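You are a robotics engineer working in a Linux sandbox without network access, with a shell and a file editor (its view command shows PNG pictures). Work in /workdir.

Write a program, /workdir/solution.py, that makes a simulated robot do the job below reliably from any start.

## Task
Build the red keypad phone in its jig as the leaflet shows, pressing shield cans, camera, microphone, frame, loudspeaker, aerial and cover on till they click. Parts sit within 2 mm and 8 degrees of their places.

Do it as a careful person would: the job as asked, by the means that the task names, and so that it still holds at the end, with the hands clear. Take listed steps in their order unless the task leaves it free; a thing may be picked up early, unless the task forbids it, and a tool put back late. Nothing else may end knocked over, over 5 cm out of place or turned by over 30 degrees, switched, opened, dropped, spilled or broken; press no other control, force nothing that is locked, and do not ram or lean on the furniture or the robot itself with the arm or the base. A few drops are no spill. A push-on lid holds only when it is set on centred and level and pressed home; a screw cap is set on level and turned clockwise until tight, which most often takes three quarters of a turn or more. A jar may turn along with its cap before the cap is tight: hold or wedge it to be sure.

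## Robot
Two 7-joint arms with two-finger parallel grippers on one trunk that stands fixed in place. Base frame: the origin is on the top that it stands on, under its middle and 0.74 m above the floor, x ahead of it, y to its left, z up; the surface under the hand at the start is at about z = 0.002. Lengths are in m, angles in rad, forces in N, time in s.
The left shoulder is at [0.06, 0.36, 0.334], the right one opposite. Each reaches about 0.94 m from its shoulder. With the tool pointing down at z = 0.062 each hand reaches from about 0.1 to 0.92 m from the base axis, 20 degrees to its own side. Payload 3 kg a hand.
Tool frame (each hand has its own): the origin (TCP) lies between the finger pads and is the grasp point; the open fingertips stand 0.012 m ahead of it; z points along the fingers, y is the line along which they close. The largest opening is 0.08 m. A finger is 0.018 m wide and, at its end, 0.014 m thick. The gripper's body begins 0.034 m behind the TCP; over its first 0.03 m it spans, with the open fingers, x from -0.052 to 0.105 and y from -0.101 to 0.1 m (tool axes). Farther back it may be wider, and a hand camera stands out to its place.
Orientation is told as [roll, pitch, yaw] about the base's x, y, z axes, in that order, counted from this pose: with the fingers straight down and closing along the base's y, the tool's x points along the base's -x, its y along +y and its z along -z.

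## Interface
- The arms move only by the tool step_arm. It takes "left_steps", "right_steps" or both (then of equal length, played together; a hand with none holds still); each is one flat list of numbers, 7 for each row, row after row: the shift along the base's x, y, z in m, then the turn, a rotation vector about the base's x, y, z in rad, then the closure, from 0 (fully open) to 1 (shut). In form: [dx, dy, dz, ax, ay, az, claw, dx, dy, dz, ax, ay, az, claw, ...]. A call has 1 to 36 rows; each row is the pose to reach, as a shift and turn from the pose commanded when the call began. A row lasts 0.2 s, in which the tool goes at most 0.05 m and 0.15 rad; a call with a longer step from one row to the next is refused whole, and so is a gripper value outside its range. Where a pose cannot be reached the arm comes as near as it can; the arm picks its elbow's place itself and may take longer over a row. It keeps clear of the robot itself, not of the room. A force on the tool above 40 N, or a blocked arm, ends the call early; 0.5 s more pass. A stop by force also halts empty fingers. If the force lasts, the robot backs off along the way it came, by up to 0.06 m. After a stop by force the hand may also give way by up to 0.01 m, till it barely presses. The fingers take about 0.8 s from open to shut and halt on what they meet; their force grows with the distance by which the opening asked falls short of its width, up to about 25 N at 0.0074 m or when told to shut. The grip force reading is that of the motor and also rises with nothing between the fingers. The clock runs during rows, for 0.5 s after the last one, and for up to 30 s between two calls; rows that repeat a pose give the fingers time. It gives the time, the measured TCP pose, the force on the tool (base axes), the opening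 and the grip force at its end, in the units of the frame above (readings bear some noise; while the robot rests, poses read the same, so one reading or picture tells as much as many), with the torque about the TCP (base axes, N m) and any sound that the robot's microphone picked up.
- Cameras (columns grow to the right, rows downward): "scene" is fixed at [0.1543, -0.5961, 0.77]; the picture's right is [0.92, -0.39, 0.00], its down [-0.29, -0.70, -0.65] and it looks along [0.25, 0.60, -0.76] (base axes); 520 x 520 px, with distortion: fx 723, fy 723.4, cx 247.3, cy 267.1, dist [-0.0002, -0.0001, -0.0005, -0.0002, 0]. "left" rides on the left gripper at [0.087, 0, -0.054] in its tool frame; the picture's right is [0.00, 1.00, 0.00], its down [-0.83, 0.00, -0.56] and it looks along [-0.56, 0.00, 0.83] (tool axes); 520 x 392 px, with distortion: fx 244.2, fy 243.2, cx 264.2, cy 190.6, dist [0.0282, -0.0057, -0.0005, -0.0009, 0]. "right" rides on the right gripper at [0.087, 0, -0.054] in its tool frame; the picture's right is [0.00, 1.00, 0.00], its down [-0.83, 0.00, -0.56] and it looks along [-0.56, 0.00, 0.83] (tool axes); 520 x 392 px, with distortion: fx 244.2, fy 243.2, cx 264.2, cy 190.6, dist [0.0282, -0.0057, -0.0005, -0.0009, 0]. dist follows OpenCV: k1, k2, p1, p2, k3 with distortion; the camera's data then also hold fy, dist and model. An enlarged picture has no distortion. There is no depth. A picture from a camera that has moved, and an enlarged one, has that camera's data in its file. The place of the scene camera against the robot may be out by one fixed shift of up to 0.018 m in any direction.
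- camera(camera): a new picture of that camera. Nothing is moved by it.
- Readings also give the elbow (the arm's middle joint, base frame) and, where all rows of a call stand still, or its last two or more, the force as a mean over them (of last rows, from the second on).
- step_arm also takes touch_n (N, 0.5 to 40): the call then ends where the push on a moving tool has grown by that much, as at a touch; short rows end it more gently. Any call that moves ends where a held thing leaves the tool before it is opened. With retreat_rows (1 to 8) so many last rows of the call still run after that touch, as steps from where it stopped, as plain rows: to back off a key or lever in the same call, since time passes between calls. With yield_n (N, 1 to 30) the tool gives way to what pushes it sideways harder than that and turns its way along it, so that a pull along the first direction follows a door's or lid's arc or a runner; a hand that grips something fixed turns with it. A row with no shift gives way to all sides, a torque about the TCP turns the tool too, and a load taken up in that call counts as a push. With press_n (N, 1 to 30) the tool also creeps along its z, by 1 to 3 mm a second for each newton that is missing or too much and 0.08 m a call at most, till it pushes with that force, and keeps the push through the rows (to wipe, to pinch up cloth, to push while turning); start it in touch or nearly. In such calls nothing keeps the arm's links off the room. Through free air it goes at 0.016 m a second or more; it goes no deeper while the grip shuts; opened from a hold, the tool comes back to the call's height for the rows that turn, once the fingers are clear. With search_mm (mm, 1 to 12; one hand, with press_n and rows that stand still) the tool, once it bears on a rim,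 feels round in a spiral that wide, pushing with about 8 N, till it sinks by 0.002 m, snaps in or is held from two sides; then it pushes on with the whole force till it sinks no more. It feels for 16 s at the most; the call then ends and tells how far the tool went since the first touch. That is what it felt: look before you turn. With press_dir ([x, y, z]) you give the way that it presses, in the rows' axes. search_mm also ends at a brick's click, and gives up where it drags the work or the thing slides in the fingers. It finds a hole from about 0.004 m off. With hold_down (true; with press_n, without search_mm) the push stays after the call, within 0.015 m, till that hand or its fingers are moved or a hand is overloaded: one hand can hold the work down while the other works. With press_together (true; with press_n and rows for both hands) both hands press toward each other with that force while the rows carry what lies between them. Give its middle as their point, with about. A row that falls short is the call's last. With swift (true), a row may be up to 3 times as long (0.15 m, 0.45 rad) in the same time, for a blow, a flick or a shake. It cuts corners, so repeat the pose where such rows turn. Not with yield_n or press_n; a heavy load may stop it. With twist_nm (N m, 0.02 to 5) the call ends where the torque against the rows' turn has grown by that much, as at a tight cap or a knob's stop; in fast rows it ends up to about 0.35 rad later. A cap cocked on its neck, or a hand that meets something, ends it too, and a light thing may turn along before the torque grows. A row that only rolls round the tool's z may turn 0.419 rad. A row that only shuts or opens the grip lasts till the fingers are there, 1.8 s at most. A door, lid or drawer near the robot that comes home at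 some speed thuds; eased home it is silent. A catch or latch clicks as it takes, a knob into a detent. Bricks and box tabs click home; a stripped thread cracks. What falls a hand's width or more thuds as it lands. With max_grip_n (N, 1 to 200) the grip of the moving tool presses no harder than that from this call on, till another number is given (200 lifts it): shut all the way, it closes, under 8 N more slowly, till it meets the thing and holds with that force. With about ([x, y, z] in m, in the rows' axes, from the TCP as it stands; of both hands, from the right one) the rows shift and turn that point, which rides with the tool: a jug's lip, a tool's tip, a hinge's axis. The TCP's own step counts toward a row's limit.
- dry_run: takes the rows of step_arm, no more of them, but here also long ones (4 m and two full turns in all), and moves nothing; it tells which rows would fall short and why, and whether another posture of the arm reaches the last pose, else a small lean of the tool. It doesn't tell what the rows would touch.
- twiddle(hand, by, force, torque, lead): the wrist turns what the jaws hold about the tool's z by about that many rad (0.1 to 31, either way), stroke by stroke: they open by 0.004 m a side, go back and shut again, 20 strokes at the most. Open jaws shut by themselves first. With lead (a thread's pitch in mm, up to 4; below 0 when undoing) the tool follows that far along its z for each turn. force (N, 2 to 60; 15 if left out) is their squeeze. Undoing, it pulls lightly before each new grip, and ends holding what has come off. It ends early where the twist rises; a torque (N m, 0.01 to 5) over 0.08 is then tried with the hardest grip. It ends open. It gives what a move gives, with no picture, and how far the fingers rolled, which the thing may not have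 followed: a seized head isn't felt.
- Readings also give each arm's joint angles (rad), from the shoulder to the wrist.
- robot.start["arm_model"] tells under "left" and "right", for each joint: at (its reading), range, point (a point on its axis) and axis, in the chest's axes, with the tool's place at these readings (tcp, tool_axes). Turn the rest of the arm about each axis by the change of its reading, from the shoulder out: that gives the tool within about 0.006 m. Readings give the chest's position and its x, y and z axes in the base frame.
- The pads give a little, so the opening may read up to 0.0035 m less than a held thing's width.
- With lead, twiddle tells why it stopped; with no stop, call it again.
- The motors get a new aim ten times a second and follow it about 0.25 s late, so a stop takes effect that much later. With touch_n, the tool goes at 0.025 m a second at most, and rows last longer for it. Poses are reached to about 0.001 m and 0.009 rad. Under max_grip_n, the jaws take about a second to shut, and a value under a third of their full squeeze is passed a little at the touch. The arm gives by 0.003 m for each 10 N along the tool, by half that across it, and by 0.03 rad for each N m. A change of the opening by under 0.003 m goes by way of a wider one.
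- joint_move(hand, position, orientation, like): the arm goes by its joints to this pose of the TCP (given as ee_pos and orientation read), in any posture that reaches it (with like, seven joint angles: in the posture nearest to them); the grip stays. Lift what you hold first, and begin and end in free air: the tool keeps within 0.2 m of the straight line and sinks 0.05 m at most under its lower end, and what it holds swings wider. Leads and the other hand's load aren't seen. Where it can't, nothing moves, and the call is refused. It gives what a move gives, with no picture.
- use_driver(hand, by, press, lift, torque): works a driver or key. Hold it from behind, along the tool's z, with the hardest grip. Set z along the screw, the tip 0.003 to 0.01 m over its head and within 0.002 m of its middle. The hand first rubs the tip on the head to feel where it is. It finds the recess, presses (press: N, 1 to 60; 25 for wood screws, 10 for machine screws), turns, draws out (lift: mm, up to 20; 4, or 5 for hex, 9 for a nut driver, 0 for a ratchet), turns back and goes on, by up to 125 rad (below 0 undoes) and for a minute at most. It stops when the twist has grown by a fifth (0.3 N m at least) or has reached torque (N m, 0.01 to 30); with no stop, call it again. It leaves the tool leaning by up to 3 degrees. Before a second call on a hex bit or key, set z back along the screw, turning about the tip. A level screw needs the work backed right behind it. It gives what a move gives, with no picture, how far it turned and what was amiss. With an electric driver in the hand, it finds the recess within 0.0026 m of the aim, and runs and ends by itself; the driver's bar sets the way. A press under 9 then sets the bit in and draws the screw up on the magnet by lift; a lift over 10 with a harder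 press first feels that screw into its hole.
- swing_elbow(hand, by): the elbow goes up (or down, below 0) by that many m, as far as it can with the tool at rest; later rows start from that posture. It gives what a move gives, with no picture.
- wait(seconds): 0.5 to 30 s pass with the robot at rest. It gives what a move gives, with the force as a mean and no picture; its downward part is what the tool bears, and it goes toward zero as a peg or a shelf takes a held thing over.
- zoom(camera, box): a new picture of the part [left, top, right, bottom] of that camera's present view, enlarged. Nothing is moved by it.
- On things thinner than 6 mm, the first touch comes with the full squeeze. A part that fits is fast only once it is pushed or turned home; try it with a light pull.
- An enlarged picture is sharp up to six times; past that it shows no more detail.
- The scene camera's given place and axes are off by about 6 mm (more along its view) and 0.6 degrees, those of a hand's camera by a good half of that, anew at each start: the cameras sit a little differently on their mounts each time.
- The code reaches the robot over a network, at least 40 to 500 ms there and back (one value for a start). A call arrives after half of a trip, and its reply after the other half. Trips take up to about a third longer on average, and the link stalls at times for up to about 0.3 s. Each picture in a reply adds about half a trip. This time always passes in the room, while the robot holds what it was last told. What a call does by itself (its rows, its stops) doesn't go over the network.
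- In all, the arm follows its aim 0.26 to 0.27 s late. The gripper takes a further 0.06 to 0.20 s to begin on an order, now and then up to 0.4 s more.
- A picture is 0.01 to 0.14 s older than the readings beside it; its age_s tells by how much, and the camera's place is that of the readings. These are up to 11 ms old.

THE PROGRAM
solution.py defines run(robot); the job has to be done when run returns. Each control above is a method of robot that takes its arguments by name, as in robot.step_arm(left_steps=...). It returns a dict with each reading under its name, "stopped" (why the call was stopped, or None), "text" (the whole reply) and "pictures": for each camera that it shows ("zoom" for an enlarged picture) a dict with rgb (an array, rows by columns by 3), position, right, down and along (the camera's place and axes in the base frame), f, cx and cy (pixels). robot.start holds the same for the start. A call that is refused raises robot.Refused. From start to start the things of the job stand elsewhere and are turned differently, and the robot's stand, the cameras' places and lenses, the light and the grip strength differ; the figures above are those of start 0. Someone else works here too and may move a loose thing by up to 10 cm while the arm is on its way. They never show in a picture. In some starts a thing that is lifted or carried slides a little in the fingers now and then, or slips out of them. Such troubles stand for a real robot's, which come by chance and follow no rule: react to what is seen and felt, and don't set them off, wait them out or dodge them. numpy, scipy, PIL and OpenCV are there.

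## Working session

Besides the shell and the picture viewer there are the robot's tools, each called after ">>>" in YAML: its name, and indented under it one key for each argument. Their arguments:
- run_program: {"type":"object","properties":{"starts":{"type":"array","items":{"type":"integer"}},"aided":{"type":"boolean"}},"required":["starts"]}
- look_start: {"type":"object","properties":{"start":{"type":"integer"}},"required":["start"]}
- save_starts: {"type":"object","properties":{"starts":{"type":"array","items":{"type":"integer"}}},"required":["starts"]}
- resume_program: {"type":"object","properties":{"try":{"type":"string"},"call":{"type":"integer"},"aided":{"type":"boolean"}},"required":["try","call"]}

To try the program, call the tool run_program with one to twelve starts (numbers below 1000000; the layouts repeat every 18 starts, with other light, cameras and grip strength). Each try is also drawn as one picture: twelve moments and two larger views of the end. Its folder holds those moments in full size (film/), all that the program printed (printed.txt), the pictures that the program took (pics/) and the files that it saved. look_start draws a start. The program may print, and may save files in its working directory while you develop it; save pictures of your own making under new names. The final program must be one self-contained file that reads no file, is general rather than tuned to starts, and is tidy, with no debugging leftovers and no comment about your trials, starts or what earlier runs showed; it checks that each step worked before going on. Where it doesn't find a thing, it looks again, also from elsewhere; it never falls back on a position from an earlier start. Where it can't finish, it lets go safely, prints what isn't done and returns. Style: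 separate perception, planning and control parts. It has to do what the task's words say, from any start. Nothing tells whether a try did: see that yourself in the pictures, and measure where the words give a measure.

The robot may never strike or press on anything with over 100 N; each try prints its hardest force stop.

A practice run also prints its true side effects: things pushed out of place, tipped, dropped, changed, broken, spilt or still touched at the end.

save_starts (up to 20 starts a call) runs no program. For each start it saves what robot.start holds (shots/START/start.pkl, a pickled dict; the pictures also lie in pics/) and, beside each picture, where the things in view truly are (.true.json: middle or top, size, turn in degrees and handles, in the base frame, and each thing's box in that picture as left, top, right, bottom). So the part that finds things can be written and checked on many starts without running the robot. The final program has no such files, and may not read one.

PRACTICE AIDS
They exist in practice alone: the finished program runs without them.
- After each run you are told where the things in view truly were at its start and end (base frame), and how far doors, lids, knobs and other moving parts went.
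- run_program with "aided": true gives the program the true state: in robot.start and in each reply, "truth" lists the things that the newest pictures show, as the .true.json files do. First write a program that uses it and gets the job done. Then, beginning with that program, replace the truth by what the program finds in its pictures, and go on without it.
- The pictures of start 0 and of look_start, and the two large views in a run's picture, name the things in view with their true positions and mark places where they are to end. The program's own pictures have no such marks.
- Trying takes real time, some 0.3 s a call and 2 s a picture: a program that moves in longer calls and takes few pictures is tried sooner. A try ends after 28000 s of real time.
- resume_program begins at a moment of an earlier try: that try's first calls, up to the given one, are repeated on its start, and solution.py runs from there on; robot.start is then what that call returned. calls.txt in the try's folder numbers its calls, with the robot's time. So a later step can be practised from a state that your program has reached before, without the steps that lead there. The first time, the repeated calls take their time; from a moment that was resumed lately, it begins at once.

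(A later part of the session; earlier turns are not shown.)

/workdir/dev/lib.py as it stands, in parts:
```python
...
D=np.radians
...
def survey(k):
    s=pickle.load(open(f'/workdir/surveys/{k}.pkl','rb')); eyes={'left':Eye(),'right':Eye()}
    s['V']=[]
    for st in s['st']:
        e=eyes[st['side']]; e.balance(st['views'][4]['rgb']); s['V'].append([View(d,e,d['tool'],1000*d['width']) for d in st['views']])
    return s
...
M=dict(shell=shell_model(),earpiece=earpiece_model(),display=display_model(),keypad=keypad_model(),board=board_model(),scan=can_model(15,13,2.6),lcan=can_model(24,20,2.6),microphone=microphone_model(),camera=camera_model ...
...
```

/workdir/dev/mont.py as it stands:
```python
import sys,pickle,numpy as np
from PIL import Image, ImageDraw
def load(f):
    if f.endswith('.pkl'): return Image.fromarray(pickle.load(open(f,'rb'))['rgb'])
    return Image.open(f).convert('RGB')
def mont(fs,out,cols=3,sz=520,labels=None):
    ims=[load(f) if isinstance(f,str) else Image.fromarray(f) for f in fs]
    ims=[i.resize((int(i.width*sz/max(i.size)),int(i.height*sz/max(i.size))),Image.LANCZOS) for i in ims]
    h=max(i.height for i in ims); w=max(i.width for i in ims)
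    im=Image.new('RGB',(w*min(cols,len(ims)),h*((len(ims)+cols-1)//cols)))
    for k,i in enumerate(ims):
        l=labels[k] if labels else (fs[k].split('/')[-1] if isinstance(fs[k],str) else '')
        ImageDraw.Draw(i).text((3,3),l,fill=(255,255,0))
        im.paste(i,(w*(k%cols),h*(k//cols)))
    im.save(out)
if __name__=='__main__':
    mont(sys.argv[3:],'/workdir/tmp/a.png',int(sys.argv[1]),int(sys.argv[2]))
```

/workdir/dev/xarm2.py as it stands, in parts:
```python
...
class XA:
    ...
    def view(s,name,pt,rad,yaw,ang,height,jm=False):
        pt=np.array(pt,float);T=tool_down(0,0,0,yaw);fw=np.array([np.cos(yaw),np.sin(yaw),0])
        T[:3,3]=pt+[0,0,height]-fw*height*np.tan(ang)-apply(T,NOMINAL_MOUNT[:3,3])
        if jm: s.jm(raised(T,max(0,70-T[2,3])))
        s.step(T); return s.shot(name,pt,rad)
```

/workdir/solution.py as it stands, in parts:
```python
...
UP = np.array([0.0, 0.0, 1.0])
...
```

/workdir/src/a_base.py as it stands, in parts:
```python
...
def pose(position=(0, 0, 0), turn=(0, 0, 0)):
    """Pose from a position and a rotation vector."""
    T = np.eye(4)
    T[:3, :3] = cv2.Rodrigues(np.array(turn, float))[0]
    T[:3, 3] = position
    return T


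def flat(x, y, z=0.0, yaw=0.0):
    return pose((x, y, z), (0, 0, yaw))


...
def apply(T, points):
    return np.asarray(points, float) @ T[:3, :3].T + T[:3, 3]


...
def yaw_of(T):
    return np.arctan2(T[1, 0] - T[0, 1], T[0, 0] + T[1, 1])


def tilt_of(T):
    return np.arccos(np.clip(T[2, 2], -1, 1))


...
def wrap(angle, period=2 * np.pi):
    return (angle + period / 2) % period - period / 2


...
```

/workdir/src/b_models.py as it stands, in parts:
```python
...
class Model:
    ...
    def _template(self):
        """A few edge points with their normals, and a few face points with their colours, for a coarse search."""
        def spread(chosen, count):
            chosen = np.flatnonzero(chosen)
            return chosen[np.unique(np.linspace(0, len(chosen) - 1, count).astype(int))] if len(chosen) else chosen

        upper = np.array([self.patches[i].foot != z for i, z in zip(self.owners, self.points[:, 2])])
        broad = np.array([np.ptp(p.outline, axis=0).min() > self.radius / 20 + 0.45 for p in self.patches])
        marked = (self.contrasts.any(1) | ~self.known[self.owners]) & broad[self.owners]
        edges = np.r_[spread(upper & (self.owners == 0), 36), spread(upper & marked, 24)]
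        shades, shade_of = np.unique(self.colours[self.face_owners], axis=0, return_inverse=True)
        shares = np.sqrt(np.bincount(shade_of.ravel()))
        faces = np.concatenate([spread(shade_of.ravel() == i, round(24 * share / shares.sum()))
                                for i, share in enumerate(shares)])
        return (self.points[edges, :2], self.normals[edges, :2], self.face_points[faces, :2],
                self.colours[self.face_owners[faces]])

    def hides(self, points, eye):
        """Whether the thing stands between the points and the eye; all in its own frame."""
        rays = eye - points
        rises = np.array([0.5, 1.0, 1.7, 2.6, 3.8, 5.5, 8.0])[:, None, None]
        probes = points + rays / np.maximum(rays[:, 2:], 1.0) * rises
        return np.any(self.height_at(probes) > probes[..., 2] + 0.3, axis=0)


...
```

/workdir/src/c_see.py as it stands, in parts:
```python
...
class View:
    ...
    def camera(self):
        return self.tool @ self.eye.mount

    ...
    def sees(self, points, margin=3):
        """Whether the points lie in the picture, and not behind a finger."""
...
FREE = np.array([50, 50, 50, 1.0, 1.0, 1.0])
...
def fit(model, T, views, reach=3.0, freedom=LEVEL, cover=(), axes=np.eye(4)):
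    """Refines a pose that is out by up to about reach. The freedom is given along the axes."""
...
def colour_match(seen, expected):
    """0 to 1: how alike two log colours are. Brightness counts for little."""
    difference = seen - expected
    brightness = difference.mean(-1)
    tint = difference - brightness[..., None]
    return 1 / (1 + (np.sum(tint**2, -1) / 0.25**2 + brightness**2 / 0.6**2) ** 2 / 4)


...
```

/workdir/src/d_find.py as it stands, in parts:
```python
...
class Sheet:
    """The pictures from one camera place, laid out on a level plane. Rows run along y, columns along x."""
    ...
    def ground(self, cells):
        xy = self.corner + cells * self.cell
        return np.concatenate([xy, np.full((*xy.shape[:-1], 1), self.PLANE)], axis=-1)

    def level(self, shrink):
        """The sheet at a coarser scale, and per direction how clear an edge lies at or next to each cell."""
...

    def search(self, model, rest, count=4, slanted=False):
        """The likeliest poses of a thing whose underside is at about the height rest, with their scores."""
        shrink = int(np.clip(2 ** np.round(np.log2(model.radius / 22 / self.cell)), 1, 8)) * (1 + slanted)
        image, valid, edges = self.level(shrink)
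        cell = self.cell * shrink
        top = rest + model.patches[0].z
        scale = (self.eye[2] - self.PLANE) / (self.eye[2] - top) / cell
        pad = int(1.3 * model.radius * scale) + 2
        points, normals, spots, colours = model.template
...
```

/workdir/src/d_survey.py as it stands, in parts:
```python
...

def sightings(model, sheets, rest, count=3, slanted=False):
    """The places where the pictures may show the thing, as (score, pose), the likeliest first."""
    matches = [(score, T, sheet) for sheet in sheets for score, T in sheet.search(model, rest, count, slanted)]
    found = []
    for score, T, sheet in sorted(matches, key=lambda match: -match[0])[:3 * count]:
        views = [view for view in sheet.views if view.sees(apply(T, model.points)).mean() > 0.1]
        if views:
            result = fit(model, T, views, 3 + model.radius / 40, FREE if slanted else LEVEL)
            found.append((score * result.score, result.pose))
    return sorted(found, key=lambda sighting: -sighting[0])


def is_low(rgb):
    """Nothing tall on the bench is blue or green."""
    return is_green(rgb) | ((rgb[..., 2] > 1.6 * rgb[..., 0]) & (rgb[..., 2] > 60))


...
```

```bash
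cd /workdir; ls src; cat src/f_task.py
```

```text
a_base.py
b_models.py
b_parts.py
c_see.py
d_find.py
d_survey.py
e_kin.py
f_plan.py
f_task.py
g_hand.py
# ======================================================================================
# Planning: grasps
# ======================================================================================

FULL_OPENING = 80.2
SPARE = 5.0  # by which the open fingers are wider than the part
HIGH_VIEW = 170.0  # height of the TCP for a steep look


def tip_line(x):
    """How far ahead of the TCP the rounded fingertip reaches, across its width."""
    return TIP - np.interp(np.abs(x), [5.8, 7.3, 8.8], [0, 1, 2.5])


def finger_points(narrow, wide):
    """The undersides of both fingertips, over a range of openings, in the tool's frame."""
    x = np.linspace(-8.8, 8.8, 19)
    y = np.arange(narrow / 2, wide / 2 + 14.2, 0.7)
    x, y = (grid.ravel() for grid in np.meshgrid(x, np.r_[-y, y]))
    return np.c_[x, y, tip_line(x)]


def depth_in(things, ground, points):
    """How deep the deepest of the points lies under the top of the things or the ground; negative if clear."""
    depth = np.max(ground.height_at(points) - points[:, 2])
    for model, T in things:
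        if np.linalg.norm(T[:2, 3] - points[0, :2]) < model.radius + 130:
            local = apply(inverse(T), points)
            depth = max(depth, np.max(model.height_at(local) - local[:, 2]))
    return depth


def at_height(T, z):
    return raised(T, z - T[2, 3])


def backed(T, distance):
    return shifted(T, -distance * T[:3, 2])


def hover(T):
    return at_height(backed(T, 10), max(TRAVEL_HEIGHT, T[2, 3] + 15))


def levelled_tool(T):
    return levelled(T @ FINGERS_DOWN) @ FINGERS_DOWN


def upright_if_nearly(T):
    return levelled(T) if tilt_of(T) < 0.05 else T


def turned_about(point, turn):
    return pose(point) @ pose(turn=turn) @ pose(-np.array(point))


@dataclass
class Grasp:
    grip: Grip
    width: float
    opening: float
    turn: float  # by which a symmetric part is taken round
    hold: np.ndarray  # the tool's pose on the turned part, once that is in the fingers
    skew: np.ndarray  # from there to the tool's pose while the fingers close
    cost: float
    hand: object = None

    def tool_at(self, T):
        return upright_if_nearly(T) @ flat(0, 0, 0, self.turn) @ self.hold @ self.skew


def grasps(part, leaning):
    """All ways to lay the fingers on a part, with how much each is disliked.

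    Skewed ones keep the hand's body off a thing beside the part. Leaning ones only serve to lay it elsewhere.
    """
    symmetry = part.model.symmetry or 8
    for (rank, grip), step, flip in itertools.product(enumerate(part.grips), range(symmetry), (0, np.pi)):
        width, turn = part.model.size[grip.axis], 2 * np.pi * step / symmetry
        yaw = flip + (np.pi / 2 if grip.axis == ACROSS else 0)
        for shift in grip.shifts:
            hold = tool_down(*((0, shift) if grip.axis == ACROSS else (shift, 0)), grip.tip + TIP, yaw)
            dislike = (abs(shift) - abs(grip.shifts[0])) / 10
            dislike += 0 if leaning else 3 * rank + 5 * bool(step and part.tray)
            yield Grasp(grip, width, width + SPARE, turn, hold, np.eye(4), dislike)
            for side, roll in itertools.product((-1, 1), (0, 0.05, 0.1)) if part.model.radius > 60 else ():
                skew = turned_about((0, 0, TIP), (side * roll, 0, 0)) @ pose((0, side * (37.5 - width / 2), 0))
                yield Grasp(grip, width, FULL_OPENING, turn, hold, skew, dislike + 2 + 20 * roll)
        for lean in np.radians([-45, -30, -15, 15, 30, 45]) if leaning else ():
            corner = np.array([-5.5 * np.sign(lean), 0, TIP])
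            hold = tool_down(0, 0, -3, yaw) @ pose(turn=(0, lean, 0)) @ pose(-corner)
            yield Grasp(grip, width, width + SPARE + 1, turn, hold, np.eye(4), 1 + 4 * abs(lean))


def pad_contact(model, axis, tool):
    """The area of the pad that meets less of the part; the tool's pose is in the part's frame."""
    length, height = model.size[1 - axis], model.patches[0].z
    sides = np.mgrid[-1:1:2j, -length / 2 + 0.25:length / 2:0.5, 0.1:height:0.2].reshape(3, 2, -1).T
    sides[..., 0] *= model.size[axis] / 2
    x, _, z = apply(inverse(tool), sides[..., [axis, 1 - axis, 2]]).T
    return 0.1 * np.sum((np.abs(x) < 8.8) & (z < tip_line(x)) & (z > -5.3), axis=1).min()


def make_room(part, grasp, T, things, ground):
    """Raises the grasp until the fingers clear all round the part at T. False if too little is left to hold."""
    tool = grasp.tool_at(T)
    depth = depth_in(things, ground, apply(tool, finger_points(grasp.width, grasp.opening + 1)))
    lift = max(0, depth + (0.25 if part.model.patches[0].z > 2 else -0.3))
    grasp.hold = raised(grasp.hold, lift / T[2, 2])
    contact = pad_contact(part.model, grasp.grip.axis, grasp.hold @ grasp.skew)
    wanted = min(part.model.size[1 - grasp.grip.axis], 14) * min(part.model.patches[0].z, 2.2)
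    grasp.cost += 0.3 * lift + 8 * max(0, 1 - contact / wanted)
    grasp.cost += sum(4 for failed in part.failed_grasps if np.abs(failed - tool)[:3, :3].max() < 0.2)
    return contact > 0.45 * wanted


def release_pose(part, grasp, held, T, things, ground):
    """Where the tool lets go of a part that is to lie at T; held is the part's pose in the tool's frame."""
    exact = T @ inverse(held)
    turn = rotvec(exact @ inverse(levelled_tool(exact)))
    limit = 0.35 if part.model.radius > 20 or tilt_of(grasp.hold @ FINGERS_DOWN) > 0.1 else 0.0
    tool = pose(turn=turn * min(1, limit / (np.linalg.norm(turn) + 1e-9))) @ levelled_tool(exact)
    tool = shifted(tool, T[:3, 3] - (tool @ held)[:3, 3])
    outline = part.model.patches[0].outline
    sag = T[2, 3] - apply(tool @ held, np.c_[outline, 0 * outline[:, 0]])[:, 2].min()
    depth = depth_in(things, ground, apply(tool, finger_points(grasp.width, grasp.width + SPARE)))
    return raised(tool, max(depth, sag - 0.5) + 0.5)


def best_grasp(part, start, goal, hands, things, ground, leaning=False):
    """The cheapest grasp that takes the part from start to goal; None if there is none. The goal may be None."""
    best, bound = None, 30.0
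    for grasp in sorted(grasps(part, leaning), key=lambda grasp: grasp.cost):
        if grasp.cost >= bound or not make_room(part, grasp, start, things, ground):
            continue
        stops = [grasp.tool_at(start)]
        if goal is not None:
            stops.append(release_pose(part, grasp, inverse(grasp.hold), goal, things, ground))
            grasp.cost += 0.6 * ((stops[1] @ inverse(grasp.hold))[2, 3] - goal[2, 3])
        for hand in hands:
            cost = grasp.cost + hand.reluctance
            for tool in stops:
                cost += hand.planner.effort([hover(tool), tool]) if cost < bound else 0
            if cost < bound:
                best, bound = replace(grasp, hand=hand, cost=cost), cost
    return best


def free_places(part, near, things, ground, room):
    """Poses on the bare blue mat with room for the part and the fingers, the nearest first."""
    bare = ground.blue_mat & (room.distance(ground.points) > 15)
    for model, T in things:
        bare &= ~covers(model, T, ground.points, 3)
    half = part.model.size[:2] / 2 + np.where(part.model.size[:2] < 80, 22, 4)
    patch = np.mgrid[-1:1:13j, -1:1:13j, 0:1].reshape(3, -1).T * [*half, 0]
    spots = ground.points[::6, ::6][bare[::6, ::6]]
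    for spot in spots[np.argsort(np.linalg.norm(spots - near[:3, 3], axis=1))]:
        for turn in (0, np.pi / 2, -np.pi / 2, np.pi):
            T = flat(*spot, yaw_of(near) + turn)
            if bare[ground.cell_of(apply(T, patch))].all():
                yield T
```

```bash
cd /workdir; python - <<'E'
s=open('src/b_models.py').read()
s=s.replace('''        return (self.points[edges, :2], self.normals[edges, :2], self.face_points[faces, :2],
                self.colours[self.face_owners[faces]])''','''        return self.points[edges], self.normals[edges], self.face_points[faces], shades, shade_of.ravel()[faces]''')
s=s.replace('''    def hides(self''','''    def turned_to(self, T, yaw):
        """Of the poses that look the same as T, the one nearest to the yaw."""
        turn = wrap(yaw - yaw_of(T))
        return T @ flat(0, 0, 0, turn - wrap(turn, 2 * np.pi / self.symmetry) if self.symmetry else turn)

    def rim(self, T):
        """Points round the thing's lower and upper outline."""
        return apply(T, self.points[self.owners == 0])

    def hides(self''')
open('src/b_models.py','w').write(s)
s=open('src/d_find.py').read()
a=s.index('    def search(')
s=s[:a]+'''    def maps(self, model, cells_per_radius):
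        """The scale that suits the model, and at that scale the maps of edges and of the model's colours."""
        shrink = int(np.clip(2 ** np.round(np.log2(model.radius / cells_per_radius / self.cell)), 1, 8))
        image, valid, edges = self.level(shrink)
        return shrink, edges, [np.uint8(100 * colour_match(image, shade) * valid) for shade in model.template[3]]

    def direction(self, normals):
        angles = np.arctan2(normals[..., 1], normals[..., 0])
        return np.round(angles / np.pi * self.DIRECTIONS).astype(int) % self.DIRECTIONS

    def search(self, model, rest, count):
        """The likeliest level poses of a thing whose underside is at about the height rest, with their scores."""
        shrink, edges, faces = self.maps(model, 22)
        rows, columns = edges[0].shape
        top = rest + model.patches[0].z
        scale = (self.eye[2] - self.PLANE) / (self.eye[2] - top) / self.cell / shrink
        pad = int(model.radius * scale) + 2
        edges, faces = ([np.pad(m, pad).astype(np.uint16) for m in maps] for maps in (edges, faces))
        points, normals, spots, _, shade_of = model.template

        def total(maps, which, offsets):
            sums = np.zeros((rows, columns), np.uint16)
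            for k, (x, y) in zip(which, np.round(offsets[:, :2] * scale).astype(int) + pad):
                sums += maps[k][y:y + rows, x:x + columns]
            return sums.astype(np.float32) / (100 * len(which))

        period = 2 * np.pi / model.symmetry if model.symmetry else 1e-3
        best, yaws = np.zeros((2, rows, columns), np.float32)
        for yaw in np.linspace(0, period, int(period * model.radius * scale / 2.2) + 1, endpoint=False):
            turn = flat(0, 0, 0, yaw)
            score = total(edges, self.direction(apply(turn, normals)), apply(turn, points))
            score *= total(faces, shade_of, apply(turn, spots))
            yaws[score > best] = yaw
            np.maximum(best, score, out=best)
        found = []
        for _ in range(count):
            row, column = np.unravel_index(best.argmax(), best.shape)
            ray = self.ground(np.array([column, row]) * shrink + (shrink - 1) / 2) - self.eye
            middle = self.eye + ray * (top - self.eye[2]) / ray[2]
            found.append((float(best[row, column]), flat(*middle[:2], rest, yaws[row, column])))
            cv2.circle(best, (int(column), int(row)), int(0.6 * model.radius * scale) + 1, 0, -1)
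        return found

    def rate(self, model, maps, turns, places):
        """Scores for many poses, given as rotation matrices (n, 3, 3) and positions (n, 3)."""
        shrink, edges, faces = maps
        points, normals, spots, _, shade_of = model.template

        def cells(local):
            rays = local @ turns.transpose(0, 2, 1) + (places - self.eye)[:, None]
            xy = self.eye[:2] + rays[..., :2] * (self.PLANE - self.eye[2]) / rays[..., 2:]
            return ((xy - self.corner) / self.cell + 0.5) / shrink

        def mean(layers, which, at):
            at = np.clip(at.astype(int), 0, np.array(layers[0].shape[::-1]) - 1)
            return np.array(layers)[which, at[..., 1], at[..., 0]].mean(1) / 100

        at = cells(points)
        along = cells(points + np.cross(UP, normals)) - at
        return mean(edges, self.direction(along[..., ::-1] * [1, -1]), at) * mean(faces, shade_of, cells(spots))


def close_sheet(view, model, T, spare):
    """A sheet of one picture, round a thing at T."""
    eye = view.camera[:3, 3]
    stretch = (eye[2] - Sheet.PLANE) / (eye[2] - T[2, 3] - model.size[2])
    return Sheet([view], eye + stretch * (T[:3, 3] - eye), stretch * (model.radius + spare), model.radius / 44)


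def hunt(model, T, views, cover=()):
    """The pose of a thing that may lie aslant near T, by trying many poses and narrowing down on the best."""
    random = np.random.default_rng(0)
    sheets = [close_sheet(view, model, T, 25) for view in views]
    ray = T[:3, 3] - sheets[0].eye
    spread = np.array([1.0, 1.0, 6.0, 0.35, 0.35, 0.15])
    guesses = random.normal(0, spread, (6000, 6)) + [0, 0, 3, 0, 0, 0]
    for detail, rounds in ((11, (0.4, 0.3, 0.2)), (22, (0.15, 0.1, 0.06))):
        maps = [sheet.maps(model, detail) for sheet in sheets]
        for share in rounds:
            turns = Rotation.from_rotvec(guesses[:, 3:]).as_matrix() @ T[:3, :3]
            places = T[:3, 3] + guesses[:, :3] + guesses[:, 2:3] * [*ray[:2] / ray[2], 0]
            places += model.size[2] * (T[:3, 2] - turns[:, :, 2])
            score = np.prod([sheet.rate(model, m, turns, places) for sheet, m in zip(sheets, maps)], axis=0)
            best = np.argsort(-score)[:150]
            guesses = np.vstack([guesses[best], np.repeat(guesses[best], 12, 0) + random.normal(0, share * spread, (1800, 6))])
    fits = []
    for i in best[::25]:
        start = pose(places[i])
        start[:3, :3] = turns[i]
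        fits.append(fit(model, fit(model, start, views, 1.0, FREE, cover).pose, views, 0.7, FREE, cover))
    return max(fits, key=lambda f: f.score)


'''
open('src/d_find.py','w').write(s)
s=open('src/d_survey.py').read()
a=s.index('def sightings('); b=s.index('def is_low(')
s=s[:a]+'''def sightings(model, sheets, rest, enough=0.6):
    """The places where the pictures may show the thing, as (score, pose), the likeliest first."""
    found = []
    for sheet in list(sheets):
        for match, T in sheet.search(model, rest, 3):
            views = [view for view in sheet.views if view.sees(model.rim(T)).mean() > 0.1]
            if views and match > 0.25:
                result = fit(model, T, views, 1.5 + model.radius / 20)
                found.append((match * result.score, result.pose))
        if any(score > enough for score, _ in found):
            sheets.insert(0, sheets.pop(sheets.index(sheet)))
            break
    return sorted(found, key=lambda sighting: -sighting[0])


'''+s[b:]
open('src/d_survey.py','w').write(s)
E
cat > tmp/t.py <<'E'
import sys; sys.path.insert(0,'/workdir/dev')
from lib import *
m=M['lcan']
for k in map(int,sys.argv[1:]):
    s=survey(k); t=s['truth']['large shield can']; c=np.array(t['centre'])*1000; t0=time.time()
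    sheets=[Sheet(V[:4],V[0].camera[:3,3]+[10,0,0],np.array([220,300]),.55) for V in s['V']]
    L=sightings(m,list(sheets),2,2)[:5]; line='%2d truth tilt %2d z %2.0f yaw %4.0f'%(k,t['tilt'],c[2],np.degrees(wrap(D(t['yaw']),np.pi))); t1=time.time()
    for sc,T in L[:4]:
        vs=[v for sh in sheets for v in sh.views if v.sees(m.rim(T),8).all()]
        own=max(vs,key=lambda v:fit(m,T,[v],.7).support); vs=[own]+[v for v in vs if v.eye is own.eye and np.linalg.norm(v.camera[:3,3]-own.camera[:3,3])>50][:2]
        f=hunt(m,T,vs); mid=apply(f.pose,(0,0,1.2)); line+=' | %s %.2f>%.2f n%d z%2.0f t%2.0f y%3.0f'%('OK' if np.linalg.norm(T[:2,3]-c[:2])<15 else '--',sc,f.score,len(vs),mid[2],np.degrees(tilt_of(f.pose)),np.degrees(wrap(yaw_of(f.pose),np.pi)))
    print(line,'%.1f %.1f'%(t1-t0,time.time()-t1),flush=True)
E
(OMP_NUM_THREADS=1 python tmp/t.py 0 1 2 3 4 5 6 7 8 & OMP_NUM_THREADS=1 python tmp/t.py 9 10 11 12 13 14 15 16 17; wait) 2>&1| sort -n
```

```text
    own=max(vs,key=lambda v:fit(m,T,[v],.7).support); vs=[own]+[v for v in vs if v.eye is own.eye and np.linalg.norm(v.camera[:3,3]-own.camera[:3,3])>50][:2]
    own=max(vs,key=lambda v:fit(m,T,[v],.7).support); vs=[own]+[v for v in vs if v.eye is own.eye and np.linalg.norm(v.camera[:3,3]-own.camera[:3,3])>50][:2]
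  File "/workdir/tmp/t.py", line 10, in <module>
  File "/workdir/tmp/t.py", line 10, in <module>
 0 truth tilt  6 z  3 yaw   46 | OK 0.85>0.85 n1 z 3 t 6 y 47 | OK 0.65>0.85 n1 z 3 t 6 y 47 | -- 0.31>0.48 n2 z11 t11 y 61 | -- 0.29>0.46 n2 z 2 t30 y  4 4.0 1.3
Traceback (most recent call last):
Traceback (most recent call last):
ValueError: max() iterable argument is empty
ValueError: max() iterable argument is empty
 9 truth tilt  7 z 10 yaw  -57 | OK 0.79>0.91 n2 z11 t 6 y-57 | OK 0.53>0.91 n2 z11 t 6 y-57 | -- 0.31>0.45 n3 z14 t 3 y-80 | -- 0.31>0.45 n3 z15 t 3 y-80 3.6 1.8
10 truth tilt  0 z  1 yaw   41 | OK 0.70>0.71 n2 z-3 t 8 y 41 | OK 0.65>0.70 n2 z-3 t 6 y 41 | -- 0.38>0.59 n1 z18 t36 y 58 | -- 0.34>0.41 n3 z 5 t13 y-89 3.4 1.4
11 truth tilt  0 z 13 yaw   72 | OK 0.81>0.85 n3 z12 t 2 y 71 | OK 0.76>0.85 n3 z12 t 2 y 71 | OK 0.75>0.89 n3 z11 t 0 y 72 | OK 0.62>0.85 n3 z12 t 2 y 71 3.6 2.2
12 truth tilt 42 z 12 yaw  -78 | OK 0.40>0.60 n3 z10 t40 y-83 | OK 0.38>0.55 n3 z10 t43 y-81 | -- 0.36>0.52 n1 z 9 t 4 y-89 | -- 0.33>0.46 n1 z32 t 3 y-89 3.4 1.5
13 truth tilt  0 z  3 yaw   73 | OK 0.85>0.96 n1 z-2 t 1 y 74 | OK 0.81>0.89 n1 z-5 t 1 y 74 | -- 0.34>0.54 n1 z13 t49 y 58 | -- 0.31>0.44 n2 z 3 t34 y 12 3.4 1.0
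```

```bash
cd /workdir; sed -i 's/if v.sees(m.rim(T),8).all()\]/if v.sees(m.rim(T)).mean()>.7]\n        if not vs: line+=" | %s %.2f"%("OK" if np.linalg.norm(T[:2,3]-c[:2])<15 else "--",sc); continue/' tmp/t.py
(OMP_NUM_THREADS=1 python tmp/t.py 1 2 3 4 5 6  & OMP_NUM_THREADS=1 python tmp/t.py 7 8 14 15 16 17; wait) 2>&1| sort -n
```

```text
 1 truth tilt 15 z 10 yaw  -50 | OK 0.87>0.97 n1 z 3 t13 y-49 | -- 0.33>0.59 n1 z18 t38 y 54 | -- 0.32>0.41 n2 z11 t15 y-86 | -- 0.32>0.42 n2 z10 t17 y 88 3.7 1.3
 2 truth tilt 11 z  6 yaw   -1 | OK 0.79>0.73 n3 z 8 t10 y -0 | OK 0.66>0.73 n3 z 8 t10 y -0 | OK 0.55>0.74 n3 z 8 t10 y -0 | OK 0.51>0.73 n3 z 8 t10 y -0 3.5 2.3
 3 truth tilt  0 z  7 yaw   75 | OK 0.84>0.89 n2 z 7 t 3 y 75 | OK 0.81>0.88 n2 z 7 t 2 y 75 | -- 0.29>0.43 n2 z14 t 9 y-67 | -- 0.29>0.37 n2 z15 t19 y-87 3.4 1.5
 4 truth tilt 19 z  6 yaw  -41 | OK 0.83>0.97 n1 z 1 t21 y-43 | -- 0.38>0.39 n2 z 7 t30 y-71 | -- 0.34>0.51 n2 z13 t 4 y 74 | -- 0.33>0.41 n2 z11 t18 y 79 3.4 1.4
 5 truth tilt 11 z  6 yaw   14 | OK 0.80>0.88 n3 z 3 t10 y 14 | OK 0.70>0.88 n3 z 3 t10 y 14 | OK 0.55>0.88 n3 z 3 t10 y 14 | OK 0.55>0.88 n3 z 3 t10 y 14 3.6 2.5
 6 truth tilt 13 z  6 yaw  -15 | OK 0.60>0.79 n3 z13 t11 y-15 | OK 0.54>0.77 n3 z13 t11 y-15 | OK 0.52>0.79 n3 z13 t11 y-15 | OK 0.42>0.79 n3 z13 t11 y-15 3.5 2.3
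 7 truth tilt  0 z  1 yaw   36 | OK 0.78>0.74 n2 z-0 t10 y 37 | OK 0.52>0.74 n2 z-0 t10 y 37 | -- 0.31>0.39 n3 z 8 t14 y 79 | -- 0.30>0.49 n1 z37 t17 y 58 4.1 1.8
 8 truth tilt  0 z  7 yaw   38 | OK 0.86>0.90 n2 z 8 t 1 y 38 | OK 0.86>0.90 n2 z 8 t 1 y 38 | -- 0.34>0.39 n2 z 9 t19 y-87 | -- 0.29>0.47 n1 z-8 t41 y 77 3.7 1.4
14 truth tilt 16 z 11 yaw    7 | OK 0.53>0.59 n1 z-53 t63 y -1 | OK 0.42>0.68 n1 z11 t17 y  9 | -- 0.35>0.40 n3 z16 t13 y-62 | -- 0.31>0.44 n1 z20 t14 y-64 3.4 1.2
15 truth tilt 32 z 10 yaw   -9 | OK 0.44>0.70 n2 z11 t30 y -8 | OK 0.38>0.94 n2 z12 t31 y -8 | -- 0.37>0.63 n1 z23 t87 y 84 | -- 0.37>0.43 n2 z15 t17 y-82 3.4 1.4
16 truth tilt  0 z  1 yaw  -70 | OK 0.90>0.95 n1 z 0 t 1 y-70 | OK 0.61>0.87 n1 z-4 t 1 y-70 | -- 0.33>0.41 n2 z11 t14 y-85 | -- 0.32 3.3 0.8
17 truth tilt  0 z  3 yaw   35 | OK 0.82>0.87 n2 z 1 t 3 y 35 | OK 0.79>0.84 n2 z 5 t 3 y 35 | OK 0.76>0.84 n2 z 5 t 3 y 35 | OK 0.74>0.87 n2 z 1 t 3 y 35 3.7 1.7
```

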